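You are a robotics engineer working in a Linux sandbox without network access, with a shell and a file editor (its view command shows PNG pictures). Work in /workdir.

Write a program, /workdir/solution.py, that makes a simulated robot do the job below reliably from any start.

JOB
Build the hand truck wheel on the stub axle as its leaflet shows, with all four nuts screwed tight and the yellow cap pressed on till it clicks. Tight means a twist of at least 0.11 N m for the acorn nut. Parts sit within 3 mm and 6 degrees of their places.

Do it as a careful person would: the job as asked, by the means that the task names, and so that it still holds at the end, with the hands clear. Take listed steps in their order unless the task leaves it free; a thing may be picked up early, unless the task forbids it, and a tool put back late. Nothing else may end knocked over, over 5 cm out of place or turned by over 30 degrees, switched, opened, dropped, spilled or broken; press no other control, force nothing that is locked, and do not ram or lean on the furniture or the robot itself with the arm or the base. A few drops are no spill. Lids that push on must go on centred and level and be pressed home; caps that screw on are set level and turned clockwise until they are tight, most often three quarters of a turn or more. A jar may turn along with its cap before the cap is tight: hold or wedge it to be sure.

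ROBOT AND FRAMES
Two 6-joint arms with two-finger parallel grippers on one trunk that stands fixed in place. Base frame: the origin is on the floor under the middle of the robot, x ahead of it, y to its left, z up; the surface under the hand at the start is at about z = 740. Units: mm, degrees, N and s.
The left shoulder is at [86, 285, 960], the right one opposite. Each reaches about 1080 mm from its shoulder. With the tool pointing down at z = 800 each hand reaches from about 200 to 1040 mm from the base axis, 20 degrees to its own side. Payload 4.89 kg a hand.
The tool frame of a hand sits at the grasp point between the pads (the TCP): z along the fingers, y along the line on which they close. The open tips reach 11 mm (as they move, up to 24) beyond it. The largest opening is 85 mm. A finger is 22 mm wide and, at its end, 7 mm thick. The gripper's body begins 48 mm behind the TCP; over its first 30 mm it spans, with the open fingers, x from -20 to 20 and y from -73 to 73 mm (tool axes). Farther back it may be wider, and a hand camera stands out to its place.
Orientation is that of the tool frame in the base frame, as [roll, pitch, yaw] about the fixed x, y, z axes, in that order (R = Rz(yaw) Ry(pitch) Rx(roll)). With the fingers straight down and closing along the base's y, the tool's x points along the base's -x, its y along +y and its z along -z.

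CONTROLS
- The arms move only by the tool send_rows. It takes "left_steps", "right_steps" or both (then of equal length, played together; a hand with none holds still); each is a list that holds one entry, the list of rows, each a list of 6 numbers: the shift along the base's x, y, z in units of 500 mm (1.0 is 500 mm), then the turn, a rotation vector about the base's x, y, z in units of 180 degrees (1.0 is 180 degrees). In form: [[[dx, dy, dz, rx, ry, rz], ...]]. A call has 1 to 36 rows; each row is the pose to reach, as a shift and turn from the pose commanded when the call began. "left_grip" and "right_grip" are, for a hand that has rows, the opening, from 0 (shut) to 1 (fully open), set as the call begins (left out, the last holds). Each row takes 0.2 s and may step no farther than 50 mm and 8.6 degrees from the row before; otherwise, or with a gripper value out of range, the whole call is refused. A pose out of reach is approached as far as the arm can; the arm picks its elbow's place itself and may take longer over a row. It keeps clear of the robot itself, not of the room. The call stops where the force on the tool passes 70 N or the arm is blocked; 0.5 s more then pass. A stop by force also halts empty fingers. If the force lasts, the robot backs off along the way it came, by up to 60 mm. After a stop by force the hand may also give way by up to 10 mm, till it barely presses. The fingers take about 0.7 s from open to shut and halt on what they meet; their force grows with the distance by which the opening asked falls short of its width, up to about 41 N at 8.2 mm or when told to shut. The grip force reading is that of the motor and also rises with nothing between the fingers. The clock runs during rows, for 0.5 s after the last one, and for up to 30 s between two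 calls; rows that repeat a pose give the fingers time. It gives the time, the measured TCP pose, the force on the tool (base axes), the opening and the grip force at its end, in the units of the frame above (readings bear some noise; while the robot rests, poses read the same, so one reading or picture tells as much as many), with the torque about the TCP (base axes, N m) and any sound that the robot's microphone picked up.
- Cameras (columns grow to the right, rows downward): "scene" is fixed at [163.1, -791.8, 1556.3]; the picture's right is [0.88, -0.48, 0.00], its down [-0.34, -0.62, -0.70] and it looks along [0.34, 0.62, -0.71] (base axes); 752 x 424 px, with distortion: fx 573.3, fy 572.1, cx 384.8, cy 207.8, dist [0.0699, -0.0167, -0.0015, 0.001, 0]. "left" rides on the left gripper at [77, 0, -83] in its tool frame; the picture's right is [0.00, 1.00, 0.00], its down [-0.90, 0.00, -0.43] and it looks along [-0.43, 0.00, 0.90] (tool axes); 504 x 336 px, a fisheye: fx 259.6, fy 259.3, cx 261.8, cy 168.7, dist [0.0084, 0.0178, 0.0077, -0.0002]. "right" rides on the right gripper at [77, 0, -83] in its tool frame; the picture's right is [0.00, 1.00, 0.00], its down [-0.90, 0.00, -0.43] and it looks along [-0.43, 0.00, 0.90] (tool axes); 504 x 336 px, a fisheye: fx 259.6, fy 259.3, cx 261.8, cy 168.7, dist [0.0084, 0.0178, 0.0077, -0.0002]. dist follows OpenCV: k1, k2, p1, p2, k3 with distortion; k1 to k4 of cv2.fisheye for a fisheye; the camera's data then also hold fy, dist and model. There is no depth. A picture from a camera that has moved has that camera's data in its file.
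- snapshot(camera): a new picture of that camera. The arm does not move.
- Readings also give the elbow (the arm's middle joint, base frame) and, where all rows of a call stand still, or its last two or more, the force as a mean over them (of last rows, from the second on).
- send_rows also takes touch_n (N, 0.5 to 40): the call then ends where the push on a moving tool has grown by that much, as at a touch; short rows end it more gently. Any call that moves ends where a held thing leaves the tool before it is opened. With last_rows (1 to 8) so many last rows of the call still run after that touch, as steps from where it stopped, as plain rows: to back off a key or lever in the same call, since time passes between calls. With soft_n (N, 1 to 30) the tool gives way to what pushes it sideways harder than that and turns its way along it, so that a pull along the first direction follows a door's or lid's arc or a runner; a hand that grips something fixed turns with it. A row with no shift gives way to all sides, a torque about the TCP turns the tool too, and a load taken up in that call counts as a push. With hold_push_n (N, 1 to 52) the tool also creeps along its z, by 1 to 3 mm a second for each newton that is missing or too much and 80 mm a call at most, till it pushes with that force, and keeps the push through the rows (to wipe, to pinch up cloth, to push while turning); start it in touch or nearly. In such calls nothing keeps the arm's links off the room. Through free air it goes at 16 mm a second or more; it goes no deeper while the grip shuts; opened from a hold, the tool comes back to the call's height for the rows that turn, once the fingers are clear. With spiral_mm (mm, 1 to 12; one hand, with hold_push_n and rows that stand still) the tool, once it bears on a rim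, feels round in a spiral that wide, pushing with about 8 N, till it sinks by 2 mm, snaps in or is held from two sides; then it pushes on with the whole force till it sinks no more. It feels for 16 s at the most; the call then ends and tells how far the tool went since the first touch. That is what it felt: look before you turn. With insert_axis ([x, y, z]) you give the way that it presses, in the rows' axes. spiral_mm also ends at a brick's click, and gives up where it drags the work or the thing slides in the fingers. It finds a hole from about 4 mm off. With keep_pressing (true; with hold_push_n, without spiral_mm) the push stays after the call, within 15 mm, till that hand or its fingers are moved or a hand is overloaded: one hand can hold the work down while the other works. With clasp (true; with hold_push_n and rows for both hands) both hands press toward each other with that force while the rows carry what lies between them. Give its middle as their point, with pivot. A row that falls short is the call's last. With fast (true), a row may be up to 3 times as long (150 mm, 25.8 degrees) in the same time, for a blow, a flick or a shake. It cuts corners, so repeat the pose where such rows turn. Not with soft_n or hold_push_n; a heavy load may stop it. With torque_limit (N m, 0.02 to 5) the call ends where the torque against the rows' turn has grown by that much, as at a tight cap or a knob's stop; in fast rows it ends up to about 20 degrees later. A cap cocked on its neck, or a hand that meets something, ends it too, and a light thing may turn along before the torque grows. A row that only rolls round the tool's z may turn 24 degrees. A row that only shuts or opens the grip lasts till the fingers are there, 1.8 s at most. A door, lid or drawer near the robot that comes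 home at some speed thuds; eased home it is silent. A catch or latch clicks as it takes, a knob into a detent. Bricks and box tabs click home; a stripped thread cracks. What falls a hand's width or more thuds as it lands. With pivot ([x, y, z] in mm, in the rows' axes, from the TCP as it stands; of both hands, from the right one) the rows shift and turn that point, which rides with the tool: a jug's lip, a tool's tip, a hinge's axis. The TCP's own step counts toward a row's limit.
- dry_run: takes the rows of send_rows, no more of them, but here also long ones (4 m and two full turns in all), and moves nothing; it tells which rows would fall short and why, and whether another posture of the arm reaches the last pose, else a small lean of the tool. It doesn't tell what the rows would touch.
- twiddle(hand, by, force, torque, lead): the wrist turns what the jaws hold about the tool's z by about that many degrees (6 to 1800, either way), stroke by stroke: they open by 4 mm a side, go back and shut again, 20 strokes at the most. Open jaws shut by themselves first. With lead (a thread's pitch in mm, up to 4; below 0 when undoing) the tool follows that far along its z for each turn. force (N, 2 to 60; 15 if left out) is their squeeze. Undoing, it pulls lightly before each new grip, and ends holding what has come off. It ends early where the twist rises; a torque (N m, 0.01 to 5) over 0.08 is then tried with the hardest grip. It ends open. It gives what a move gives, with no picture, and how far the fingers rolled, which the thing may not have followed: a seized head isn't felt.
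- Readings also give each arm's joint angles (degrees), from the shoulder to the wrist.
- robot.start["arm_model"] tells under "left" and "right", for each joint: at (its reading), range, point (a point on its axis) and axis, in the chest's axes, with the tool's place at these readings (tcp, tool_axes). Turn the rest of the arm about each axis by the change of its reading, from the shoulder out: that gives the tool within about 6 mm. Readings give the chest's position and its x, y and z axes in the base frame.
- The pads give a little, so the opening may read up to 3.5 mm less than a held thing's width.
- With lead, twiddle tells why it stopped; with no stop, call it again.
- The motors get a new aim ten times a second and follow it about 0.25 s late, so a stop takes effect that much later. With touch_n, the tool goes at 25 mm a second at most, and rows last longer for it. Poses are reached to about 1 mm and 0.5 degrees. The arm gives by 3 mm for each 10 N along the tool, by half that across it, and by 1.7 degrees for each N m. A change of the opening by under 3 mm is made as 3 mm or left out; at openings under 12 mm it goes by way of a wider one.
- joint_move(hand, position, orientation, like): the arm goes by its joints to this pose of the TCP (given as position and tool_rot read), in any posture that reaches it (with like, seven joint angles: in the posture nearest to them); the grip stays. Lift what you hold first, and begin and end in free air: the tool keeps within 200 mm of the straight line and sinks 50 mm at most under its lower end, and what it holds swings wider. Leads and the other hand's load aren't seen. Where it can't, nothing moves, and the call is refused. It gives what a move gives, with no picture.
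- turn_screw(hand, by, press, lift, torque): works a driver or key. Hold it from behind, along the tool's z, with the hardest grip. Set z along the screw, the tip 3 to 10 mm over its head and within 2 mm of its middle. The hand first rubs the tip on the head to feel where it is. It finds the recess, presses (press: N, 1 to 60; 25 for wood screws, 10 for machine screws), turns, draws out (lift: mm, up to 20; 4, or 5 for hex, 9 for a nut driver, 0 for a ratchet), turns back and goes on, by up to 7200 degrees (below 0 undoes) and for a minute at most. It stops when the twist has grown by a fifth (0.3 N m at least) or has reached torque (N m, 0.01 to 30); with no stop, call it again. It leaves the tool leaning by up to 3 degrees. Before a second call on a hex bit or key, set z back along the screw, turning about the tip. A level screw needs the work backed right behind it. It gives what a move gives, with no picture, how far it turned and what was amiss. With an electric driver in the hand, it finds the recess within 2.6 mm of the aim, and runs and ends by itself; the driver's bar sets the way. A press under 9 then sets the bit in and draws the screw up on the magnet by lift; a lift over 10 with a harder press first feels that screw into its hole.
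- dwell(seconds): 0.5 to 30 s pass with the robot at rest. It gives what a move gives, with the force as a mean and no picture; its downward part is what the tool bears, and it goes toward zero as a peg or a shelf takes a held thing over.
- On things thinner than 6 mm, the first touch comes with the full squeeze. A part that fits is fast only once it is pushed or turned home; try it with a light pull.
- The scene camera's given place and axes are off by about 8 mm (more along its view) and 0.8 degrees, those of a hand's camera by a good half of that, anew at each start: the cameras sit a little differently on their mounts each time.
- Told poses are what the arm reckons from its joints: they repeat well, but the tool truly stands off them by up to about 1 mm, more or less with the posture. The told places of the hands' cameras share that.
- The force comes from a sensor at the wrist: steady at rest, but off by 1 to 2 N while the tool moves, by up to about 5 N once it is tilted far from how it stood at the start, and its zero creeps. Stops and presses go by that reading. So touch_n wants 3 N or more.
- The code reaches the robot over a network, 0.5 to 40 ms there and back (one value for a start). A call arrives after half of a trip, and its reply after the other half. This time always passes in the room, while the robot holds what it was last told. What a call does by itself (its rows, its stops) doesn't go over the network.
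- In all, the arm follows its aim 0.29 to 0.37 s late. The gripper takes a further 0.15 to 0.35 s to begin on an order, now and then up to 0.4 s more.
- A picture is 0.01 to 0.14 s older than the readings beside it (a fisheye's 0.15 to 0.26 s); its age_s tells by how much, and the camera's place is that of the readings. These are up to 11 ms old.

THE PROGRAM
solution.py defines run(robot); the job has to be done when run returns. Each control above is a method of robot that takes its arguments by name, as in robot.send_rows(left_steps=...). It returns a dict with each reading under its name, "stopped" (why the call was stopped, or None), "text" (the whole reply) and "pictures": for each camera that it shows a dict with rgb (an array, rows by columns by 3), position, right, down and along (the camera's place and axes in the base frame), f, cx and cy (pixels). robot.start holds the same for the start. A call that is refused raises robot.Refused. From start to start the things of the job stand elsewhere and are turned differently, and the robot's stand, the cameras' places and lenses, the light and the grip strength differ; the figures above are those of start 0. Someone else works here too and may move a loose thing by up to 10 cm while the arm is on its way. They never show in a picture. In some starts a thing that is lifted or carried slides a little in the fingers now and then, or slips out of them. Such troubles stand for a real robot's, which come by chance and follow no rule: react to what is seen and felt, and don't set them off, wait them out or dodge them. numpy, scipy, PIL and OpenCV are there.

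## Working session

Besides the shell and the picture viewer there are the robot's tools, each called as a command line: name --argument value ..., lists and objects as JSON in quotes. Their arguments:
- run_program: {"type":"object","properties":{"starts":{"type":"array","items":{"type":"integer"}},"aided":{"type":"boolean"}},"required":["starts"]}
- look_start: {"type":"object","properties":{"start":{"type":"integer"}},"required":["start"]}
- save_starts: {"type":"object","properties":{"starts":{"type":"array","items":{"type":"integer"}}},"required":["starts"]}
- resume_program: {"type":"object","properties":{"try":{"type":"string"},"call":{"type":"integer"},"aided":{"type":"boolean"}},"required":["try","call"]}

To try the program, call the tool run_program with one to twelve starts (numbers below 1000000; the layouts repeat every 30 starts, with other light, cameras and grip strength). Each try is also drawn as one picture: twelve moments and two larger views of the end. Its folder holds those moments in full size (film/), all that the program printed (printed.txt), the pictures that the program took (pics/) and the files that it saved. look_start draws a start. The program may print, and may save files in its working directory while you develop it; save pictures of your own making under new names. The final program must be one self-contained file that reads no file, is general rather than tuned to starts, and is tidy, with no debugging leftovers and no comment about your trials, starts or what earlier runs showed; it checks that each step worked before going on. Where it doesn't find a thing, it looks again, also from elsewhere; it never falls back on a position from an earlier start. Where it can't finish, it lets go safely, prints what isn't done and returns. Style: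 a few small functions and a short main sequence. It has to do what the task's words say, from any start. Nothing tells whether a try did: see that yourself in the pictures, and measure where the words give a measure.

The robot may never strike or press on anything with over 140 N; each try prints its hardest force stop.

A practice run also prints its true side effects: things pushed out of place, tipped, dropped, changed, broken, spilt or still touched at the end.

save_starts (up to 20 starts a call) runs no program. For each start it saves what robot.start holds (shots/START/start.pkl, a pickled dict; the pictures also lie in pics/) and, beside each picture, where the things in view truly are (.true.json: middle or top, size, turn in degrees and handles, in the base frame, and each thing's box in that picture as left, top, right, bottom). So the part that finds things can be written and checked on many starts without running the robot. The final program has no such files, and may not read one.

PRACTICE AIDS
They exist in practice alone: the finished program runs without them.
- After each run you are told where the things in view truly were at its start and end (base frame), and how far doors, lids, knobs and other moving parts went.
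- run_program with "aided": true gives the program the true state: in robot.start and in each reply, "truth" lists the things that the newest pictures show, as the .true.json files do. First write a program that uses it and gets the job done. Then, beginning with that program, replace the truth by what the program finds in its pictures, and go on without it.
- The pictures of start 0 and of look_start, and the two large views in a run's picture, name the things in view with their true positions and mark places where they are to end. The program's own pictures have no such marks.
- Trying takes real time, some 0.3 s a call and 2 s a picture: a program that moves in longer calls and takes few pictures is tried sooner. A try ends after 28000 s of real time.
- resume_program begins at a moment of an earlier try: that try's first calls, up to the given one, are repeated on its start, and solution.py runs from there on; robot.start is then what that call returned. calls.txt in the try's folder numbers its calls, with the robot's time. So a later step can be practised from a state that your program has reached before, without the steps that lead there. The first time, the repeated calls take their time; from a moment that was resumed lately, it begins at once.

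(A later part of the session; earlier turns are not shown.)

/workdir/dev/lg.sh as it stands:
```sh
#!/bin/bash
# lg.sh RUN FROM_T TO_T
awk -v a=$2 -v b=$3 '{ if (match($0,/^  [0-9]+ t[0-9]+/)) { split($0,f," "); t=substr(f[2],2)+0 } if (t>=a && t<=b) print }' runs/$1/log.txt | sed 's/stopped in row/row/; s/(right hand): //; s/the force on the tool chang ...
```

run_program --starts '[43,44,45,46,47,48,49,50,51,52,53,37]' --aided true

```text
start 43: the program ran to its end; ended at 1062 s after 714 calls; force stops 0; side effects: none; picture: runs/020_start43/film.png
truly, at the start (base frame, mm): axle collar middle [453.0, -417.0, 748.0], turned -102.0 degrees; axle washer middle [730.0, -328.0, 755.0], turned -90.0 degrees; ball bearing middle [385.0, -351.0, 745.0], turned -70.0 degrees; wheel hub middle [382.0, -230.0, 766.0], turned 17.0 degrees; spacer sleeve middle [555.0, -296.0, 752.0], turned -88.0 degrees; ball bearing middle [747.0, -577.0, 745.0], turned 36.0 degrees; foam tire middle [561.0, 26.0, 766.0], turned 143.0 degrees; rim plate middle [438.0, -572.0, 746.0], turned 9.0 degrees; axle washer middle [730.0, -392.0, 755.0], turned -90.0 degrees; acorn nut middle [582.0, 280.0, 747.0], turned -83.0 degrees; acorn nut middle [787.0, 186.0, 747.0], turned -177.0 degrees; acorn nut middle [504.0, 197.0, 747.0], turned 161.0 degrees; acorn nut middle [685.0, 351.0, 747.0], turned -36.0 degrees; axle cap middle [890.0, -370.0, 751.0], turned 43.0 degrees; wheel leaflet middle [848.0, -75.0, 873.0], turned -90.0 degrees
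truly, at the end (base frame, mm): axle washer middle [565.0, -150.0, 771.0], turned -93.0 degrees; ball bearing middle [565.0, -150.0, 778.0], turned -124.0 degrees; wheel hub middle [566.0, -149.0, 799.0], turned -3.0 degrees; spacer sleeve middle [565.0, -150.0, 796.0], turned -76.0 degrees; ball bearing middle [565.0, -150.0, 814.0], turned 27.0 degrees; foam tire middle [566.0, -149.0, 795.0], turned 95.0 degrees; rim plate middle [565.0, -149.0, 813.0], turned 87.0 degrees; axle washer middle [565.0, -150.0, 821.0], turned -89.0 degrees; acorn nut middle [541.0, -121.0, 821.0], turned -151.0 degrees; acorn nut middle [538.0, -174.0, 821.0], turned -24.0 degrees; acorn nut middle [594.0, -124.0, 821.0], turned -136.0 degrees; acorn nut middle [591.0, -177.0, 821.0], turned -106.0 degrees; axle cap middle [565.0, -150.0, 834.0], turned 83.0 degrees; filter cover middle [540.0, 760.0, 773.0], turned -90.0 degrees
[130] the bearing slipped out of the fingers
[176] the fingers missed the cap
[189] the fingers missed the cap
[861] the nut slipped out of the fingers
[1062] The wheel is built.

start 44: the program ran to its end; ended at 1276 s after 910 calls; force stops 0; side effects: none; picture: runs/020_start44/film.png
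truly, at the start (base frame, mm): axle collar middle [314.0, -98.0, 748.0], turned -120.0 degrees; axle washer middle [728.0, -172.0, 755.0], turned -93.0 degrees; ball bearing middle [737.0, -101.0, 745.0], turned 55.0 degrees; wheel hub middle [534.0, -207.0, 766.0], turned -85.0 degrees; spacer sleeve middle [685.0, 99.0, 752.0], turned 147.0 degrees; ball bearing middle [660.0, -203.0, 745.0], turned -92.0 degrees; foam tire middle [396.0, 179.0, 766.0], turned -10.0 degrees; rim plate middle [672.0, -431.0, 746.0], turned -7.0 degrees; axle washer middle [730.0, -242.0, 755.0], turned -90.0 degrees; acorn nut middle [577.0, 120.0, 747.0], turned 2.0 degrees; acorn nut middle [721.0, 310.0, 747.0], turned 87.0 degrees; acorn nut middle [560.0, 481.0, 747.0], turned -175.0 degrees; acorn nut middle [561.0, 431.0, 747.0], turned -35.0 degrees; axle cap middle [832.0, -270.0, 751.0], turned -103.0 degrees
truly, at the end (base frame, mm): wheel hub middle [565.0, 1.0, 799.0], turned -93.0 degrees; ball bearing middle [565.0, 0.0, 814.0], turned -63.0 degrees; foam tire middle [565.0, 1.0, 795.0], turned -75.0 degrees; rim plate middle [566.0, 1.0, 813.0], turned -4.0 degrees; axle washer middle [565.0, 0.0, 821.0], turned -45.0 degrees; acorn nut middle [594.0, 26.0, 821.0], turned -141.0 degrees; acorn nut middle [540.0, 29.0, 821.0], turned -173.0 degrees; acorn nut middle [591.0, -27.0, 821.0], turned -20.0 degrees; acorn nut middle [537.0, -24.0, 821.0], turned -144.0 degrees; axle cap middle [565.0, 0.0, 834.0], turned -45.0 degrees
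[226] no sleeve found
[1276] The wheel is built.

start 45: the program ran to its end; ended at 1178 s after 813 calls; force stops 0; side effects: none; picture: runs/020_start45/film.png
truly, at the start (base frame, mm): axle collar middle [870.0, -475.0, 748.0], turned -68.0 degrees; axle washer middle [730.0, -328.0, 755.0], turned -90.0 degrees; ball bearing middle [636.0, -255.0, 745.0], turned -15.0 degrees; wheel hub middle [375.0, -318.0, 766.0], turned 41.0 degrees; spacer sleeve middle [711.0, -175.0, 752.0], turned -36.0 degrees; ball bearing middle [574.0, -371.0, 745.0], turned -82.0 degrees; foam tire middle [582.0, 131.0, 766.0], turned -101.0 degrees; rim plate middle [476.0, -552.0, 746.0], turned -114.0 degrees; axle washer middle [730.0, -392.0, 755.0], turned -90.0 degrees; acorn nut middle [844.0, 189.0, 747.0], turned -109.0 degrees; acorn nut middle [707.0, 354.0, 747.0], turned -169.0 degrees; acorn nut middle [369.0, 19.0, 747.0], turned 8.0 degrees; acorn nut middle [560.0, 328.0, 747.0], turned 173.0 degrees; axle cap middle [561.0, -301.0, 751.0], turned 36.0 degrees
truly, at the end (base frame, mm): wheel hub middle [565.0, -150.0, 799.0], turned 87.0 degrees; foam tire middle [565.0, -150.0, 795.0], turned 165.0 degrees; rim plate middle [565.0, -150.0, 813.0], turned -93.0 degrees; axle washer middle [565.0, -150.0, 821.0], turned -90.0 degrees; acorn nut middle [594.0, -124.0, 821.0], turned -16.0 degrees; acorn nut middle [540.0, -121.0, 821.0], turned -80.0 degrees; acorn nut middle [537.0, -175.0, 821.0], turned -94.0 degrees; acorn nut middle [591.0, -178.0, 821.0], turned -19.0 degrees; axle cap middle [565.0, -150.0, 834.0], turned 17.0 degrees; filter cover middle [540.0, 760.0, 773.0], turned -90.0 degrees
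[1178] The wheel is built.

start 46: the program ran to its end; ended at 983 s after 621 calls; force stops 0; side effects: none; picture: runs/020_start46/film.png
truly, at the start (base frame, mm): axle collar middle [820.0, -442.0, 748.0], turned -157.0 degrees; axle washer middle [727.0, -321.0, 755.0], turned -94.0 degrees; ball bearing middle [597.0, -565.0, 745.0], turned -169.0 degrees; wheel hub middle [387.0, -157.0, 766.0], turned 25.0 degrees; spacer sleeve middle [641.0, -291.0, 752.0], turned -25.0 degrees; ball bearing middle [826.0, -529.0, 745.0], turned -177.0 degrees; foam tire middle [504.0, 85.0, 766.0], turned -132.0 degrees; rim plate middle [573.0, -451.0, 746.0], turned -167.0 degrees; axle washer middle [730.0, -392.0, 755.0], turned -90.0 degrees; acorn nut middle [821.0, 169.0, 747.0], turned -22.0 degrees; acorn nut middle [731.0, -74.0, 747.0], turned 175.0 degrees; acorn nut middle [533.0, 296.0, 747.0], turned -26.0 degrees; acorn nut middle [715.0, 167.0, 747.0], turned -149.0 degrees; axle cap middle [719.0, -490.0, 751.0], turned -108.0 degrees; wheel leaflet middle [883.0, -179.0, 873.0], turned -93.0 degrees
truly, at the end (base frame, mm): axle collar middle [565.0, -150.0, 762.0], turned -121.0 degrees; axle washer middle [565.0, -150.0, 771.0], turned -54.0 degrees; ball bearing middle [565.0, -150.0, 778.0], turned -87.0 degrees; wheel hub middle [565.0, -149.0, 799.0], turned -1.0 degrees; spacer sleeve middle [565.0, -150.0, 796.0], turned -29.0 degrees; ball bearing middle [565.0, -150.0, 814.0], turned 179.0 degrees; foam tire middle [565.0, -150.0, 795.0], turned 180.0 degrees; rim plate middle [566.0, -149.0, 813.0], turned -91.0 degrees; axle washer middle [565.0, -150.0, 821.0], turned -67.0 degrees; acorn nut middle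 [539.0, -122.0, 821.0], turned 166.0 degrees; acorn nut middle [592.0, -123.0, 821.0], turned 166.0 degrees; acorn nut middle [591.0, -177.0, 821.0], turned -137.0 degrees; acorn nut middle [538.0, -175.0, 821.0], turned -104.0 degrees; axle cap middle [565.0, -150.0, 834.0], turned -113.0 degrees; filter cover middle [540.0, 760.0, 773.0], turned -90.0 degrees
[131] the bearing slipped out of the fingers
[983] The wheel is built.

start 47: the program ran to its end; ended at 1053 s after 651 calls; force stops 0; side effects: none; picture: runs/020_start47/film.png
truly, at the start (base frame, mm): axle collar middle [875.0, -113.0, 748.0], turned -7.0 degrees; axle washer middle [880.0, -278.0, 755.0], turned -90.0 degrees; ball bearing middle [695.0, -409.0, 745.0], turned -128.0 degrees; wheel hub middle [563.0, -126.0, 766.0], turned 16.0 degrees; spacer sleeve middle [771.0, -244.0, 752.0], turned -94.0 degrees; ball bearing middle [815.0, -396.0, 745.0], turned 70.0 degrees; foam tire middle [685.0, 150.0, 766.0], turned -20.0 degrees; rim plate middle [584.0, -430.0, 746.0], turned 93.0 degrees; axle washer middle [879.0, -335.0, 755.0], turned -89.0 degrees; acorn nut middle [911.0, 130.0, 747.0], turned -89.0 degrees; acorn nut middle [982.0, 176.0, 747.0], turned 125.0 degrees; acorn nut middle [864.0, -43.0, 747.0], turned -27.0 degrees; acorn nut middle [761.0, 400.0, 747.0], turned 30.0 degrees; axle cap middle [1018.0, -401.0, 751.0], turned 126.0 degrees
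truly, at the end (base frame, mm): wheel hub middle [715.0, -99.0, 799.0], turned -2.0 degrees; ball bearing middle [715.0, -100.0, 814.0], turned 87.0 degrees; foam tire middle [716.0, -99.0, 795.0], turned -6.0 degrees; rim plate middle [715.0, -99.0, 813.0], turned 87.0 degrees; axle washer middle [715.0, -100.0, 821.0], turned -22.0 degrees; acorn nut middle [743.0, -73.0, 821.0], turned -49.0 degrees; acorn nut middle [687.0, -125.0, 821.0], turned -133.0 degrees; acorn nut middle [741.0, -127.0, 821.0], turned -110.0 degrees; acorn nut middle [690.0, -71.0, 821.0], turned -48.0 degrees; axle cap middle [715.0, -100.0, 834.0], turned 126.0 degrees
[845] no nut found
[1053] The wheel is built.

start 48: the program ran to its end; ended at 1101 s after 695 calls; force stops 0; side effects: none; picture: runs/020_start48/film.png
truly, at the start (base frame, mm): axle collar middle [745.0, -462.0, 748.0], turned 5.0 degrees; axle washer middle [830.0, -328.0, 755.0], turned -90.0 degrees; ball bearing middle [807.0, -193.0, 745.0], turned -17.0 degrees; wheel hub middle [470.0, -169.0, 766.0], turned -40.0 degrees; spacer sleeve middle [745.0, -357.0, 752.0], turned -57.0 degrees; ball bearing middle [747.0, -258.0, 745.0], turned 17.0 degrees; foam tire middle [665.0, 84.0, 766.0], turned -24.0 degrees; rim plate middle [565.0, -374.0, 746.0], turned -130.0 degrees; axle washer middle [830.0, -392.0, 755.0], turned -90.0 degrees; acorn nut middle [825.0, 121.0, 747.0], turned -173.0 degrees; acorn nut middle [799.0, 284.0, 747.0], turned -127.0 degrees; acorn nut middle [831.0, -21.0, 747.0], turned -95.0 degrees; acorn nut middle [914.0, 96.0, 747.0], turned 123.0 degrees; axle cap middle [916.0, -457.0, 751.0], turned 112.0 degrees
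truly, at the end (base frame, mm): ball bearing middle [665.0, -150.0, 814.0], turned 23.0 degrees; wheel hub middle [665.0, -150.0, 799.0], turned -7.0 degrees; foam tire middle [664.0, -149.0, 795.0], turned -122.0 degrees; rim plate middle [666.0, -150.0, 813.0], turned -98.0 degrees; axle washer middle [665.0, -150.0, 821.0], turned -23.0 degrees; acorn nut middle [635.0, -173.0, 821.0], turned -76.0 degrees; acorn nut middle [689.0, -179.0, 821.0], turned -118.0 degrees; acorn nut middle [695.0, -126.0, 821.0], turned -19.0 degrees; acorn nut middle [642.0, -120.0, 821.0], turned -140.0 degrees; axle cap middle [665.0, -150.0, 834.0], turned 91.0 degrees
[304] the nut slipped out of the fingers
[1102] The wheel is built.

start 49: the program ran to its end; ended at 579 s after 442 calls; force stops 0; side effects: none; picture: runs/020_start49/film.png
truly, at the start (base frame, mm): axle collar middle [656.0, -37.0, 748.0], turned 18.0 degrees; axle washer middle [730.0, -328.0, 755.0], turned -90.0 degrees; ball bearing middle [711.0, -488.0, 745.0], turned 1.0 degrees; wheel hub middle [514.0, -326.0, 766.0], turned -24.0 degrees; spacer sleeve middle [666.0, -120.0, 752.0], turned 69.0 degrees; ball bearing middle [743.0, -630.0, 745.0], turned 170.0 degrees; foam tire middle [422.0, 45.0, 766.0], turned -146.0 degrees; rim plate middle [462.0, -576.0, 746.0], turned -85.0 degrees; axle washer middle [721.0, -398.0, 753.0], turned -90.0 degrees; acorn nut middle [596.0, 245.0, 747.0], turned 3.0 degrees; acorn nut middle [763.0, 168.0, 747.0], turned 23.0 degrees; acorn nut middle [439.0, 344.0, 747.0], turned 21.0 degrees; acorn nut middle [631.0, 189.0, 747.0], turned -52.0 degrees; axle cap middle [800.0, -484.0, 751.0], turned -132.0 degrees; wheel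 leaflet middle [899.0, -145.0, 873.0], turned -90.0 degrees
truly, at the end (base frame, mm): axle collar middle [565.0, -150.0, 762.0], turned 26.0 degrees; axle washer middle [565.0, -150.0, 771.0], turned -22.0 degrees; ball bearing middle [565.0, -150.0, 778.0], turned 28.0 degrees; wheel hub middle [680.0, -548.0, 766.0], turned -1.0 degrees; spacer sleeve middle [565.0, -150.0, 796.0], turned 112.0 degrees; ball bearing middle [680.0, -548.0, 781.0], turned -179.0 degrees; foam tire middle [569.0, -149.0, 774.0], turned 113.0 degrees; rim plate middle [462.0, -576.0, 746.0], turned -85.0 degrees; axle washer middle [721.0, -398.0, 753.0], turned -90.0 degrees; acorn nut middle [596.0, 245.0, 747.0], turned 3.0 degrees; acorn nut middle [763.0, 168.0, 747.0], turned 23.0 degrees; acorn nut middle [439.0, 344.0, 747.0], turned 21.0 degrees; acorn nut middle [631.0, 189.0, 747.0], turned -52.0 degrees; axle cap middle [800.0, -484.0, 751.0], turned -132.0 degrees
[130] the fingers missed the bearing
[145] the bearing slipped out of the fingers
[293] the tire does not go on
[311] the fingers met something over the tire
[322] the fingers met something over the tire
[335] the fingers met something over the tire
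[346] the fingers met something over the tire
[356] the fingers met something over the tire
[367] the fingers met something over the tire
[378] the fingers met something over the tire
[408] the tire is not in its place
[443] the tire is not in its place
[472] the tire slipped out of the fingers
[500] the tire slipped out of the fingers
[538] the tire is not in its place
[574] the tire is not in its place
[579] Not done: tire, rim, nut, nut, nut, nut, washer, cap

start 50: the program ran to its end; ended at 1061 s after 714 calls; force stops 0; side effects: none; picture: runs/020_start50/film.png
truly, at the start (base frame, mm): axle collar middle [780.0, -74.0, 748.0], turned -140.0 degrees; axle washer middle [830.0, -228.0, 755.0], turned -90.0 degrees; ball bearing middle [784.0, -396.0, 745.0], turned -176.0 degrees; wheel hub middle [495.0, -83.0, 766.0], turned 31.0 degrees; spacer sleeve middle [779.0, 56.0, 752.0], turned 159.0 degrees; ball bearing middle [711.0, -199.0, 745.0], turned 41.0 degrees; foam tire middle [588.0, 170.0, 766.0], turned -8.0 degrees; rim plate middle [607.0, -535.0, 746.0], turned 92.0 degrees; axle washer middle [830.0, -292.0, 755.0], turned -90.0 degrees; acorn nut middle [784.0, 186.0, 747.0], turned 0.0 degrees; acorn nut middle [679.0, 379.0, 747.0], turned 138.0 degrees; acorn nut middle [730.0, 55.0, 747.0], turned -65.0 degrees; acorn nut middle [772.0, 330.0, 747.0], turned 46.0 degrees; axle cap middle [872.0, -370.0, 751.0], turned 151.0 degrees
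truly, at the end (base frame, mm): wheel hub middle [665.0, -50.0, 799.0], turned -3.0 degrees; foam tire middle [665.0, -49.0, 795.0], turned -12.0 degrees; rim plate middle [665.0, -50.0, 813.0], turned 177.0 degrees; axle washer middle [665.0, -50.0, 821.0], turned -67.0 degrees; acorn nut middle [637.0, -75.0, 821.0], turned 163.0 degrees; acorn nut middle [690.0, -78.0, 821.0], turned -109.0 degrees; acorn nut middle [694.0, -24.0, 821.0], turned -167.0 degrees; acorn nut middle [640.0, -21.0, 821.0], turned -52.0 degrees; axle cap middle [665.0, -50.0, 834.0], turned 153.0 degrees
[222] no sleeve found
[257] no sleeve found
[276] the fingers missed the sleeve
[513] there is no way to grip the nut
[518] there is no way to grip the nut
[1061] The wheel is built.

start 51: the program ran to its end; ended at 1410 s after 971 calls; force stops 0; side effects: none; picture: runs/020_start51/film.png
truly, at the start (base frame, mm): axle collar middle [573.0, -167.0, 748.0], turned -80.0 degrees; axle washer middle [830.0, -178.0, 755.0], turned -90.0 degrees; ball bearing middle [556.0, -112.0, 745.0], turned -70.0 degrees; wheel hub middle [497.0, 16.0, 766.0], turned -136.0 degrees; spacer sleeve middle [766.0, -28.0, 752.0], turned 136.0 degrees; ball bearing middle [686.0, -523.0, 745.0], turned 135.0 degrees; foam tire middle [651.0, 254.0, 766.0], turned 22.0 degrees; rim plate middle [626.0, -330.0, 746.0], turned 63.0 degrees; axle washer middle [827.0, -243.0, 755.0], turned -91.0 degrees; acorn nut middle [810.0, 268.0, 747.0], turned -177.0 degrees; acorn nut middle [463.0, 354.0, 747.0], turned 135.0 degrees; acorn nut middle [669.0, 95.0, 747.0], turned 177.0 degrees; acorn nut middle [837.0, 195.0, 747.0], turned -30.0 degrees; axle cap middle [811.0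, -426.0, 751.0], turned 121.0 degrees
truly, at the end (base frame, mm): wheel hub middle [666.0, 0.0, 799.0], turned 180.0 degrees; spacer sleeve middle [665.0, 0.0, 796.0], turned 61.0 degrees; foam tire middle [665.0, 0.0, 795.0], turned 20.0 degrees; rim plate middle [666.0, 1.0, 813.0], turned 89.0 degrees; axle washer middle [665.0, 0.0, 821.0], turned -67.0 degrees; acorn nut middle [639.0, 28.0, 821.0], turned -76.0 degrees; acorn nut middle [638.0, -26.0, 821.0], turned -15.0 degrees; acorn nut middle [693.0, 27.0, 821.0], turned 163.0 degrees; acorn nut middle [692.0, -27.0, 821.0], turned -16.0 degrees; axle cap middle [665.0, 0.0, 834.0], turned 114.0 degrees
[226] no sleeve found
[262] no sleeve found
[337] no sleeve found
[418] no sleeve found
[1410] The wheel is built.

start 52: the program ran to its end; ended at 1054 s after 668 calls; force stops 0; side effects: none; picture: runs/020_start52/film.png
truly, at the start (base frame, mm): axle collar middle [856.0, -375.0, 748.0], turned 63.0 degrees; axle washer middle [830.0, -178.0, 755.0], turned -90.0 degrees; ball bearing middle [847.0, 3.0, 745.0], turned 83.0 degrees; wheel hub middle [635.0, -168.0, 766.0], turned -26.0 degrees; spacer sleeve middle [711.0, -303.0, 752.0], turned 105.0 degrees; ball bearing middle [693.0, -399.0, 745.0], turned 48.0 degrees; foam tire middle [481.0, 238.0, 766.0], turned 41.0 degrees; rim plate middle [437.0, -310.0, 746.0], turned -174.0 degrees; axle washer middle [830.0, -242.0, 755.0], turned -90.0 degrees; acorn nut middle [700.0, 293.0, 747.0], turned 28.0 degrees; acorn nut middle [877.0, 325.0, 747.0], turned 72.0 degrees; acorn nut middle [812.0, 280.0, 747.0], turned 5.0 degrees; acorn nut middle [732.0, 423.0, 747.0], turned 66.0 degrees; axle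 cap middle [776.0, -60.0, 751.0], turned 110.0 degrees
truly, at the end (base frame, mm): ball bearing middle [665.0, 0.0, 814.0], turned 117.0 degrees; wheel hub middle [665.0, 1.0, 799.0], turned -3.0 degrees; foam tire middle [664.0, 1.0, 795.0], turned 38.0 degrees; rim plate middle [665.0, 1.0, 813.0], turned 176.0 degrees; axle washer middle [665.0, 0.0, 821.0], turned -22.0 degrees; acorn nut middle [693.0, 26.0, 821.0], turned -48.0 degrees; acorn nut middle [640.0, 30.0, 821.0], turned -19.0 degrees; acorn nut middle [637.0, -24.0, 821.0], turned -109.0 degrees; acorn nut middle [690.0, -27.0, 821.0], turned -20.0 degrees; axle cap middle [665.0, 0.0, 834.0], turned 155.0 degrees
[132] the fingers missed the bearing
[1054] The wheel is built.

start 53: the program ran to its end; ended at 1063 s after 691 calls; force stops 0; side effects: none; picture: runs/020_start53/film.png
truly, at the start (base frame, mm): axle collar middle [410.0, -101.0, 748.0], turned 0.0 degrees; axle washer middle [730.0, -228.0, 755.0], turned -90.0 degrees; ball bearing middle [627.0, -181.0, 745.0], turned -15.0 degrees; wheel hub middle [472.0, -226.0, 766.0], turned 5.0 degrees; spacer sleeve middle [685.0, -22.0, 752.0], turned -171.0 degrees; ball bearing middle [777.0, -441.0, 745.0], turned 174.0 degrees; foam tire middle [576.0, 199.0, 766.0], turned -175.0 degrees; rim plate middle [589.0, -432.0, 746.0], turned -115.0 degrees; axle washer middle [730.0, -292.0, 755.0], turned -90.0 degrees; acorn nut middle [601.0, 338.0, 747.0], turned 50.0 degrees; acorn nut middle [895.0, 245.0, 747.0], turned -68.0 degrees; acorn nut middle [281.0, 179.0, 747.0], turned 175.0 degrees; acorn nut middle [721.0, 282.0, 747.0], turned 97.0 degrees; axle cap middle [579.0, -264.0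, 751.0], turned 52.0 degrees; wheel leaflet middle [882.0, -24.0, 873.0], turned -95.0 degrees
truly, at the end (base frame, mm): wheel hub middle [566.0, -50.0, 799.0], turned -4.0 degrees; ball bearing middle [565.0, -50.0, 814.0], turned -124.0 degrees; foam tire middle [566.0, -50.0, 795.0], turned -174.0 degrees; rim plate middle [566.0, -50.0, 813.0], turned -95.0 degrees; axle washer middle [565.0, -50.0, 821.0], turned -90.0 degrees; acorn nut middle [537.0, -75.0, 821.0], turned 26.0 degrees; acorn nut middle [591.0, -78.0, 821.0], turned -171.0 degrees; acorn nut middle [541.0, -21.0, 821.0], turned -170.0 degrees; acorn nut middle [594.0, -25.0, 821.0], turned -153.0 degrees; axle cap middle [565.0, -50.0, 834.0], turned 96.0 degrees
[816] the fingers missed the nut
[1063] The wheel is built.

start 37: the program ran to its end; ended at 1015 s after 641 calls; force stops 0; side effects: none; picture: runs/020_start37/film.png
truly, at the start (base frame, mm): axle collar middle [761.0, 27.0, 748.0], turned 93.0 degrees; axle washer middle [780.0, -328.0, 755.0], turned -90.0 degrees; ball bearing middle [501.0, -220.0, 745.0], turned 19.0 degrees; wheel hub middle [609.0, -350.0, 766.0], turned -75.0 degrees; spacer sleeve middle [778.0, -232.0, 752.0], turned -137.0 degrees; ball bearing middle [725.0, -444.0, 745.0], turned 166.0 degrees; foam tire middle [846.0, 286.0, 766.0], turned 143.0 degrees; rim plate middle [676.0, -622.0, 746.0], turned 145.0 degrees; axle washer middle [780.0, -392.0, 755.0], turned -90.0 degrees; acorn nut middle [472.0, -154.0, 747.0], turned 151.0 degrees; acorn nut middle [726.0, 72.0, 747.0], turned -131.0 degrees; acorn nut middle [482.0, 214.0, 747.0], turned 40.0 degrees; acorn nut middle [611.0, 198.0, 747.0],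 turned 155.0 degrees; axle cap middle [694.0, -54.0, 751.0], turned 28.0 degrees
truly, at the end (base frame, mm): wheel hub middle [615.0, -149.0, 799.0], turned -91.0 degrees; ball bearing middle [615.0, -150.0, 814.0], turned -121.0 degrees; foam tire middle [615.0, -149.0, 795.0], turned 53.0 degrees; rim plate middle [615.0, -150.0, 813.0], turned 178.0 degrees; axle washer middle [615.0, -150.0, 821.0], turned -91.0 degrees; acorn nut middle [643.0, -123.0, 821.0], turned 163.0 degrees; acorn nut middle [588.0, -175.0, 821.0], turned -164.0 degrees; acorn nut middle [642.0, -177.0, 821.0], turned -139.0 degrees; acorn nut middle [589.0, -122.0, 821.0], turned -110.0 degrees; axle cap middle [615.0, -150.0, 834.0], turned -21.0 degrees; filter cover middle [590.0, 760.0, 773.0], turned -90.0 degrees
[266] no bearing found
[1015] The wheel is built.
```

```bash
cd /workdir; dev/lg.sh 020_start49 112 312 190 | grep -v "go.travel.*fast" | grep -v look_at | grep -v "FIT recog" | sed 's/ q\[.*\]  / /' | head -75
```

```text
  94 t112 r slip_on.lower 21 {'touch_n': 7} p[ 565.  -149.6  790.6] F[-0.6 -0.8  4.1] Tz0.01 gap29.4  
  95 t113 r mount.grip 1 {'grip': 41} p[ 565.  -149.7  789. ] F[0.  0.  0.5] Tz0.01 gap40.9  
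  97 t114 r go.travel 1  p[ 564.5 -149.7  828.4] F[ 0.  -0.1 -0.3] Tz-0.02 gap40.9  
 FIT is_on #99 moved [-0.1   0.07 -0.4 ] turned [0.39 0.14 0.  ] len 249 sharp 2.52 washer c[ 564.64 -149.1   771.1 ] tilt 0.4 yaw 0.0 dir 110 | err [-0.36  0.9   0.1 ] true tilt 0 yaw -22.0
==== mount (Step(kind='bearing', seat=33, entry=98, ledge=0.0, drive=0.0, stud=None),) call 99 t116 tire[425.  49.]0.95 rim[ 463. -573.]0.94 hub[ 513. -325.]0.93 nut[439. 347.]0.98 cap[ 799.
EXAMINE bearing [ 710.73 -487.16  751.  ] 0.77 for bearing
 MEASURE #104 merit 47.3 sharp 2.55 bearing c[ 709.87 -486.85  745.34] tilt 0.0 yaw -0.7 dir -180 | err [-1.13  1.15  0.34] true tilt 0 yaw 1.0
TAKE bearing [ 709.88 -486.9   745.5 ] aside=False
  107 t126 r take.lower 7 {'touch_n': 6} p[ 710.1 -486.5  766.7] F[ 0.  -0.1  0.8] Tz0.0 gap53.9  
  108 t128 r take.grip 1 {'grip': 0} p[ 710.1 -486.5  766.7] F[ 0.  -0.1  0.7] Tz0.01 gap0.0  
  109 t130 r take.grip 1 {'grip': 54} p[ 710.1 -486.5  766.7] F[ 0.  -0.3  0.7] Tz0.0 gap54.2  
!!! the fingers missed the bearing
EXAMINE bearing [ 742.73 -629.16  751.  ] 0.71 for bearing
  111 t131 r go.travel 2  p[ 709.7 -486.4  818. ] F[0.2 0.  0. ] Tz0.0 gap54.2  
 MEASURE #115 merit 48.0 sharp 2.59 bearing c[ 742.58 -629.35  746.04] tilt 0.0 yaw 0.6 dir -180 | err [-0.42  0.65  1.04] true tilt 0 yaw 170.0
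TAKE bearing [ 742.55 -629.15  745.5 ] aside=False
  118 t140 r take.lower 7 {'touch_n': 6} p[ 742.5 -629.1  766.6] F[ 0.1 -0.1  0.9] Tz0.02 gap54.2  
  119 t142 r take.grip 1 {'grip': 0} p[ 742.6 -629.1  766.7] F[0.4 0.  0.6] Tz0.02 gap34.4  
  121 t145 r go.travel 21  p[ 656.1 -395.8  834.7] F[ 0.1 -0.4  0.2] Tz0.01 gap0.0 q[-11, 27, 106, 132, 90, -90] row 11 the held thing left the tool; the commanded  
!!! the bearing slipped out of the fingers
  122 t147 r recover.grip 1 {'grip': 45} p[ 655.8 -395.5  834.8] F[-0.2 -0.6  0.2] Tz-0.01 gap45.0  
  124 t148 r go.travel 1  p[ 655.7 -395.4  866.9] F[-0.2 -0.2 -0.3] Tz-0.02 gap45.0  
EXAMINE bearing [ 636.17 -441.91  751.  ] 0.76 for bearing
 MEASURE #133 merit 46.4 sharp 2.50 bearing c[ 636.61 -440.95  745.22] tilt 0.0 yaw -0.2 dir -180 | err [-0.39  1.05  0.22] true tilt 0 yaw -3.0
TAKE bearing [ 636.63 -441.05  745.5 ] aside=False
  136 t163 r take.lower 7 {'touch_n': 6} p[ 636.7 -441.1  766.6] F[-0.4 -0.1  0.9] Tz0.0 gap54.9  
  137 t165 r take.grip 1 {'grip': 0} p[ 636.7 -441.1  766.6] F[-0.2 -0.3  0.9] Tz0.0 gap34.4  
  139 t169 r go.travel 16  p[ 564.6 -148.8  879.4] F[ 0.3 -0.4  0.1] Tz-0.02 gap34.4  
 FIT aim #140 moved [1.45 0.92 0.52] turned [-0.27 -1.26 -0.  ] len 882 sharp 2.12 bearing c[ 565.82 -147.82  858.82] tilt 1.0 yaw -0.3 dir -10 | err [0.82 1.18 0.82] true tilt 0 yaw 27.0
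  141 t170 r mount.aim 1  p[ 564.5 -150.3  879.4] F[ 0.1 -0.1 -0.3] Tz-0.02 gap34.4  
  142 t175 r slip_on.lower 22 {'touch_n': 7} p[ 564.4 -149.8  799.4] F[-1.  -0.3  4.4] Tz-0.02 gap34.4  
  143 t176 r mount.grip 1 {'grip': 44} p[ 564.4 -149.8  799.4] F[ 0.2 -0.2  0.7] Tz0.0 gap45.0  
  145 t177 r go.travel 1  p[ 563.7 -150.5  832.8] F[-0.4  0.2  0.4] Tz-0.04 gap44.3  
 FIT is_on #147 moved [ 0.31 -0.21  0.75] turned [ 0.67 -1.21  0.01] len 717 sharp 1.87 bearing c[ 564.93 -149.43  779.25] tilt 1.4 yaw -0.0 dir 29 | err [-0.07  0.57  1.25] true tilt 0 yaw 
==== make_room () call 147 t179 tire[425.  49.]0.95 rim[ 463. -573.]0.94 hub[ 513. -325.]0.93 nut[439. 347.]0.98 nut[633. 193.]0.94 nut[595. 249.]0.94 nut[761. 169.]0.74 collar[383.  55.]0.3
EXAMINE cap [ 666.73 -119.16  751.  ] 0.53 for cap
 MEASURE #152 merit 24.3 sharp 1.98 sleeve c[ 665.45 -119.35  752.63] tilt 0.0 yaw 1.3 dir -180 | err [-0.55  0.65  0.63] true tilt 0 yaw 69.0
 MEASURE #152 merit 20.1 sharp 1.01 cap c[ 664.97 -122.32  750.76] tilt 180.0 yaw -179.9 dir -180 | err [-135.03  361.68   -0.24] true tilt 0 yaw -132.0
==== mount (Step(kind='hub', seat=33, entry=44, ledge=0.0, drive=0.0, stud=None),) call 152 t184 sleeve[ 666. -119.]1.00 tire[425.  49.]0.95 rim[ 463. -573.]0.94 hub[ 513. -325.]0.93 nut[439
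EXAMINE hub [ 512.73 -325.16  751.  ] 0.93 for hub
  154 t185 r go.travel 1  p[ 666.6 -118.8  864.1] F[-0.3  0.2  0.1] Tz-0.03 gap85.2  
 MEASURE #158 merit 45.1 sharp 1.88 hub c[ 513.67 -325.55  766.98] tilt 0.0 yaw 66.6 dir -180 | err [-0.33  0.45  0.98] true tilt 0 yaw -24.0
 MEASURE #158 merit 24.5 sharp 1.32 rim c[ 513.95 -325.49  747.35] tilt 180.0 yaw 150.9 dir 180 | err [ 51.95 250.51   1.35] true tilt 0 yaw -85.0
TAKE hub [ 513.75 -325.5   766.5 ] aside=False
  161 t197 r take.lower 7 {'touch_n': 6} p[ 513.6 -325.6  799.4] F[ 0.3 -0.2  0.8] Tz0.01 gap60.1  
  162 t199 r take.grip 1 {'grip': 0} p[ 513.6 -325.6  799.5] F[ 0.3 -0.4  0.7] Tz-0.02 gap40.9  
  164 t202 r go.travel 13  p[ 564.6 -149.   912.7] F[ 0.2 -0.4 -2.6] Tz-0.01 gap40.9  
 FIT aim #165 moved [-0.48  0.56  0.62] turned [ 0.29 -0.1  -0.18] len 1531 sharp 1.80 hub c[ 563.9  -148.63  880.32] tilt 0.3 yaw 89.9 dir 138 | err [-0.1   1.37  0.32] true tilt 0 yaw 0.0
  166 t203 r mount.aim 1  p[ 564.6 -149.   911.8] F[ 0.1 -0.4 -2.4] Tz-0.01 gap40.9  
  167 t208 r slip_on.lower 22 {'touch_n': 7} p[ 565.8 -149.4  832.3] F[-0.2  0.   2.4] Tz0.0 gap40.9  
  168 t210 r mount.grip 1 {'grip': 50} p[ 565.6 -149.4  832.4] F[ 0.  -0.1  0.8] Tz0.0 gap50.8  
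  170 t211 r go.travel 1  p[ 564.8 -149.1  871.9] F[ 0.   0.2 -0.1] Tz-0.02 gap50.8  
 FIT is_on #172 moved [ 0.32  0.08 -0.56] turned [ 0.35 -0.11 -0.23] len 1337 sharp 1.94 hub c[ 564.99 -149.24  798.94] tilt 0.4 yaw -0.2 dir 73 | err [-0.01  1.76 -0.06] true tilt 0 yaw 0.0
==== mount (Step(kind='sleeve', seat=44, entry=98, ledge=79, drive=0.0, stud=None),) call 172 t213 sleeve[ 666. -119.]1.00 tire[425.  49.]0.95 rim[ 463. -573.]0.94 nut[439. 347.]0.98 nut[633
EXAMINE sleeve [ 665.61 -119.22  752.  ] 1.00 for sleeve
 MEASURE #177 merit 25.1 sharp 2.09 sleeve c[ 666.36 -119.39  753.7 ] tilt 0.0 yaw -3.5 dir -180 | err [0.36 0.61 1.7 ] true tilt 0 yaw 69.0
 MEASURE #177 merit 22.5 sharp 1.13 cap c[ 670.57 -119.39  750.36] tilt 180.0 yaw 179.7 dir -180 | err [-129.43  364.61   -0.64] true tilt 0 yaw -132.0
TAKE sleeve [ 666.   -118.85  752.  ] aside=False
  179 t219 r go.travel 1  p[ 690.2 -119.1  835.5] F[-0.7 -0.5  0. ] Tz-0.09 gap85.2  
  181 t226 r take.lower 7 {'touch_n': 6} p[ 666.2 -118.5  771.5] F[-0.1 -0.1  0.6] Tz0.01 gap42.5  
  182 t228 r take.grip 1 {'grip': 0} p[ 666.2 -118.5  771.7] F[0.2 0.  1.1] Tz0.01 gap21.1  
  184 t231 r go.travel 13  p[ 564.7 -149.3  884.4] F[0.5 0.1 0. ] Tz-0.02 gap21.1  
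 FIT aim #185 moved [ 0.05 -1.08  1.09] turned [ 0.67  0.01 -0.  ] len 204 sharp 2.03 sleeve c[ 564.72 -150.66  865.79] tilt 0.3 yaw -89.9 dir 112 | err [-0.28  1.34  1.79] true tilt 1 yaw 1
  186 t232 r mount.aim 1  p[ 564.9 -147.8  883.1] F[ 0.3 -0.4  0. ] Tz0.0 gap21.1  
  187 t235 r slip_on.lower 14 {'touch_n': 7} p[ 565.  -147.7  843.2] F[-0.6 -0.3  4.5] Tz0.0 gap21.1  
  188 t237 r mount.grip 1 {'grip': 32} p[ 565.  -147.8  843.2] F[ 0.1 -0.1  0.7] Tz0.0 gap31.6  
  190 t238 r go.travel 1  p[ 564.6 -147.9  867.6] F[-0.2 -0.3  0. ] Tz-0.01 gap31.6  
 FIT match #192 moved [ 0.5  -0.57  0.  ] turned [ 0.  0. -0.] len 328 sharp 2.33 (([ 565.23, -149.73,  773.  ]), (-0.2), ([565.0, -151.0, 799.0], 0.0))
 WHEEL #192 True [ 565.23 -149.73  740.  ] yaw -0.2 ([565.0, -151.0, 799.0], 0.0)
 FIT is_on #192 moved [-0.06 -0.2   1.07] turned [ 0.87  0.07 -0.  ] len 267 sharp 1.29 sleeve c[ 564.68 -149.54  797.07] tilt 0.9 yaw -0.2 dir 95 | err [-0.32  0.46  1.07] true tilt 0 yaw 1
==== mount (Step(kind='bearing', seat=68, entry=98, ledge=79, drive=0.0, stud=None),) call 192 t240 tire[425.  49.]0.95 rim[ 463. -573.]0.94 nut[439. 347.]0.98 nut[633. 193.]0.94 nut[595. 24
EXAMINE bearing [ 680.17 -461.91  751.  ] 0.69 for bearing
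 MEASURE #197 merit 40.2 sharp 2.17 bearing c[ 679.71 -461.99  745.54] tilt 0.0 yaw -0.1 dir -180 | err [-0.29  1.01  0.54] true tilt 0 yaw -174.0
TAKE bearing [ 679.71 -462.    745.5 ] aside=False
  200 t250 r take.lower 7 {'touch_n': 6} p[ 680.5 -461.8  766.9] F[0.1 0.3 0.7] Tz0.01 gap53.9  
```

```bash
cd /workdir; dev/lg.sh 020_start49 251 312 190 | grep -v "go.travel.*fast" | grep -v look_at | grep -v "FIT recog" | sed 's/ q\[.*\]  / /' | head -40; for r in runs/020_start*; do grep -A4 "FIT aim.* tire " $r/log.txt | head -6 | grep -E "FIT aim|slip_on" | sed 's/stopped in row/row/; s/(right hand): //; s/the force on the tool changed by as much as.*/TOUCH/; s/ q\[.*\] / /; s/FIT aim #[0-9]* //; s/len.*err/err/' | cut -c1-150 | tr '\n' ' '; echo; done
```

```text
  201 t252 r take.grip 1 {'grip': 0} p[ 680.4 -461.8  766.9] F[-0.1  0.   0.8] Tz0.0 gap34.4  
  203 t256 r go.travel 17  p[ 564.7 -148.7  879.8] F[ 0.2 -0.3  0.2] Tz-0.02 gap34.4  
 FIT aim #204 moved [-0.03 -1.22 -0.22] turned [-1.31 -0.13 -0.  ] len 870 sharp 2.16 bearing c[ 564.65 -149.75  858.18] tilt 1.2 yaw -90.2 dir -84 | err [-0.35 -0.75  0.18] true tilt 0 yaw 
  205 t257 r mount.aim 1  p[ 564.8 -149.   879.8] F[ 0.  -0.3  0. ] Tz0.0 gap34.4  
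  206 t260 r slip_on.lower 13 {'touch_n': 7} p[ 564.9 -149.2  842.4] F[ 1.4 -3.2  3.5] Tz0.0 gap34.4  
  207 t262 r mount.grip 1 {'grip': 44} p[ 564.9 -149.4  842.4] F[ 0.1 -0.3  0.5] Tz-0.01 gap44.3  
  209 t263 r go.travel 1  p[ 564.5 -148.8  876.2] F[ 0.1 -0.5  0.2] Tz-0.02 gap44.3  
 FIT match #211 moved [ 0.36 -0.5   0.  ] turned [0. 0. 0.] len 311 sharp 2.40 (([ 565.09, -149.66,  773.  ]), (-0.2), ([565.0, -150.0, 799.0], 0.0))
 WHEEL #211 True [ 565.09 -149.66  740.  ] yaw -0.2 ([565.0, -150.0, 799.0], 0.0)
 FIT is_on #211 moved [ 0.26 -0.26  4.44] turned [-4.29  1.54  0.02] len 836 sharp 1.64 bearing c[ 565.13 -149.01  817.92] tilt 4.6 yaw -0.3 dir -110 | err [0.13 0.99 4.92] true tilt 0 yaw -
==== make_room () call 211 t264 tire[425.  49.]0.95 rim[ 463. -573.]0.94 nut[439. 347.]0.98 nut[633. 193.]0.94 nut[595. 249.]0.94 nut[761. 169.]0.74 collar[383.  55.]0.36 collar[753. -25.]0.
==== mount (Step(kind='tire', seat=29, entry=66, ledge=68, drive=0.0, stud=None),) call 211 t264 tire[425.  49.]0.95 rim[ 463. -573.]0.94 nut[439. 347.]0.98 nut[633. 193.]0.94 nut[595. 249.]
EXAMINE tire [424.73  48.84 751.  ] 0.95 for tire
 MEASURE #216 merit 49.7 sharp 2.21 tire c[421.11  46.15 765.96] tilt 0.0 yaw -0.8 dir -180 | err [-0.89  1.15 -0.04] true tilt 0 yaw -146.0
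TAKE tire [421.11  46.15 766.  ] aside=False
  219 t276 r take.lower 7 {'touch_n': 6} p[497.3  45.1 793.2] F[ 0.2 -0.2  0.5] Tz0.0 gap71.9  
  220 t278 r take.grip 1 {'grip': 0} p[496.8  45.  793.3] F[-0.7 -0.1  1.8] Tz0.07 gap44.3  
  222 t281 r go.travel 15  p[ 641.6 -149.5  906.7] F[-0.2  0.4 -3.8] Tz-0.01 gap44.0  
 FIT aim #223 moved [ 1.79 -1.91 -0.92] turned [-5.13  1.59  0.01] len 1022 sharp 1.29 tire c[ 568.16 -148.82  878.23] tilt 5.3 yaw -90.1 dir -106 | err [1.16 1.18 7.23] true tilt 2 yaw -147
  224 t282 r mount.aim 1  p[ 637.8 -153.3  909.3] F[ 0.6 -0.1 -3.4] Tz0.01 gap44.0  
  225 t286 r slip_on.lower 22 {'touch_n': 7} p[ 638.  -153.1  846. ] F[-0.7 -0.6 -5.2] Tz0.02 gap44.0 q[11, 29, 101, 132, 85, 101] row 18 TOUCH  
  226 t293 r mount.slip_on 1 {'hold_push_n': 10, 'spiral_mm': 4} p[ 643.3 -152.   833.1] F[ 0.5  0.2 -1.3] Tz-0.02 gap44.0 q[10, 33, 94, 121, 84, 100] row 1 it sank and bears again, or is he
!!! the tire does not go on
  228 t298 r go.travel 20  p[ 753.  -551.9  810.9] F[ 0.9 -0.3 -3.6] Tz0.03 gap44.0  
  229 t298 r let_go.lower 5 {'touch_n': 4} p[ 752.7 -552.5  810.9] F[ 0.4  0.1 -6.7] Tz-0.02 gap44.0 q[-24, 40, 86, 125, 85, 66] row 2 TOUCH   
  230 t300 r let_go.grip 1 {'grip': 61} p[ 752.6 -551.6  811.5] F[ 0.6 -0.2  0.4] Tz0.0 gap61.7  
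EXAMINE tire [ 679.9  -548.92  781.02] 1.00 for tire
  232 t301 r go.travel 1  p[ 752.1 -551.6  852. ] F[ 0.2 -0.5  0.3] Tz-0.01 gap61.7  
 MEASURE #236 merit 40.2 sharp 1.99 tire c[ 679.75 -546.95  772.96] tilt 3.0 yaw 0.6 dir 52 | err [-0.25  2.05 -0.04] true tilt 4 yaw -147.0
TAKE tire [ 680.58 -545.89  773.  ] aside=False
  239 t311 r take.lower 7 {'touch_n': 6} p[ 747.  -583.5  807.8] F[0.4 0.1 2.3] Tz0.0 gap72.5 q[-24, 41, 86, 126, 90, 95] row 6 TOUCH   
!!! the fingers met something over the tire
EXAMINE tire [ 680.58 -545.89  773.  ] 0.00 for tire
  241 t312 r go.travel 1  p[ 746.3 -583.1  845.7] F[ 0.3 -0.1 -0.2] Tz-0.01 gap72.5  
 moved [-0.38  1.46  0.77] turned [ 0.99 -1.12 -0.  ] err [0.22 0.66 0.29] true tilt 0 yaw 54.0   260 t347 r slip_on.lower 21 {'touch_n': 7} p[ 541.5 -150.3  830. ] F[-0.5  0.1 -2.7] Tz0.0 gap45.6    
 moved [-0.58  2.25  0.6 ] turned [ 0.76 -0.97 -0.01] err [0.33 0.97 0.59] true tilt 0 yaw 98.0   236 t294 r slip_on.lower 21 {'touch_n': 7} p[ 490.9 -150.5  829.7] F[ 0.  -0.2 -2. ] Tz0.01 gap46.1    
 moved [-0.31 -0.16  0.01] turned [ 0.91 -1.63  0.01] err [-0.94 -0.13  0.27] true tilt 1 yaw -71.0   238 t298 r slip_on.lower 22 {'touch_n': 7} p[491.    1.7 829.7] F[-0.2 -0.6 -2.7] Tz0.0 gap46.8    
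 moved [-0.75  1.31  1.45] turned [ 1.28 -0.89 -0.  ] err [-0.06  0.73  1.14] true tilt 0 yaw 169.0   346 t412 r slip_on.lower 21 {'touch_n': 7} p[ 490.8 -149.4  829.2] F[-1.1  0.1 -0.8] Tz0.03 gap44.5    
 moved [-1.71  1.01  0.48] turned [ 1.29 -0.52 -0.  ] err [-1.04  0.42  1.41] true tilt 0 yaw -178.0   216 t270 r slip_on.lower 22 {'touch_n': 7} p[ 490.8 -149.9  828.8] F[-0.2 -0.5 -3. ] Tz0.01 gap47.3    
 moved [ 0.26 -0.43 -0.35] turned [-0.68  0.74 -0.  ] err [0.74 0.11 0.21] true tilt 0 yaw -4.0   209 t273 r slip_on.lower 23 {'touch_n': 7} p[ 790.2 -100.3  828.6] F[ 1.2  1.3 -1.4] Tz-0.03 gap46.8    
 moved [-0.81 -1.09 -3.67] turned [ 0.59 -2.05  0.02] err [-0.43  0.18  5.99] true tilt 3 yaw -116.0   190 t251 r slip_on.lower 23 {'touch_n': 7} p[ 589.7 -146.7  832.5] F[-0.2  0.  -3.4] Tz0.0 gap45.1 row 23 TOUCH 
 moved [ 1.79 -1.91 -0.92] turned [-5.13  1.59  0.01] err [1.16 1.18 7.23] true tilt 2 yaw -147.0   225 t286 r slip_on.lower 22 {'touch_n': 7} p[ 638.  -153.1  846. ] F[-0.7 -0.6 -5.2] Tz0.02 gap44.0 row 18 TOUCH   226 t293 r mount.slip_on 1 {'hold_push_n': 10, 'spiral_mm': 4} p[ 643.3 -152.   833.1] F[ 0.5  0.2 -1.3] Tz-0.02 gap44.0 row 1 it sank and bears aga 
 moved [-1.48  0.77  0.2 ] turned [ 0.8  -1.03  0.01] err [-0.9   1.36  0.33] true tilt 1 yaw -8.0   292 t351 r slip_on.lower 22 {'touch_n': 7} p[590.9 -48.  829.6] F[ 0.3  0.7 -2.3] Tz0.0 gap45.6    
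 moved [ 0.12  0.62 -0.18] turned [ 0.35 -0.95  0.  ] err [ 0.99 -0.57  0.55] true tilt 1 yaw 20.0   413 t498 r slip_on.lower 22 {'touch_n': 7} p[591.2  -0.4 829.7] F[-0.3 -0.6 -3.5] Tz0.0 gap47.2    
 moved [-1.3   0.13  0.72] turned [ 1.36 -0.6   0.  ] err [-0.82 -1.47  0.84] true tilt 0 yaw 42.0   218 t277 r slip_on.lower 22 {'touch_n': 7} p[590.3  -0.  829.3] F[-0.5 -0.5 -2.8] Tz0.01 gap47.2    
 moved [-0.83 -1.83  0.21] turned [1.06 0.74 0.02] err [-0.09 -1.11  0.4 ] true tilt 0 yaw -170.0   192 t239 r slip_on.lower 22 {'touch_n': 7} p[ 566.1 -124.4  829.9] F[-1.2  0.4 -4.1] Tz0.0 gap45.2    
```

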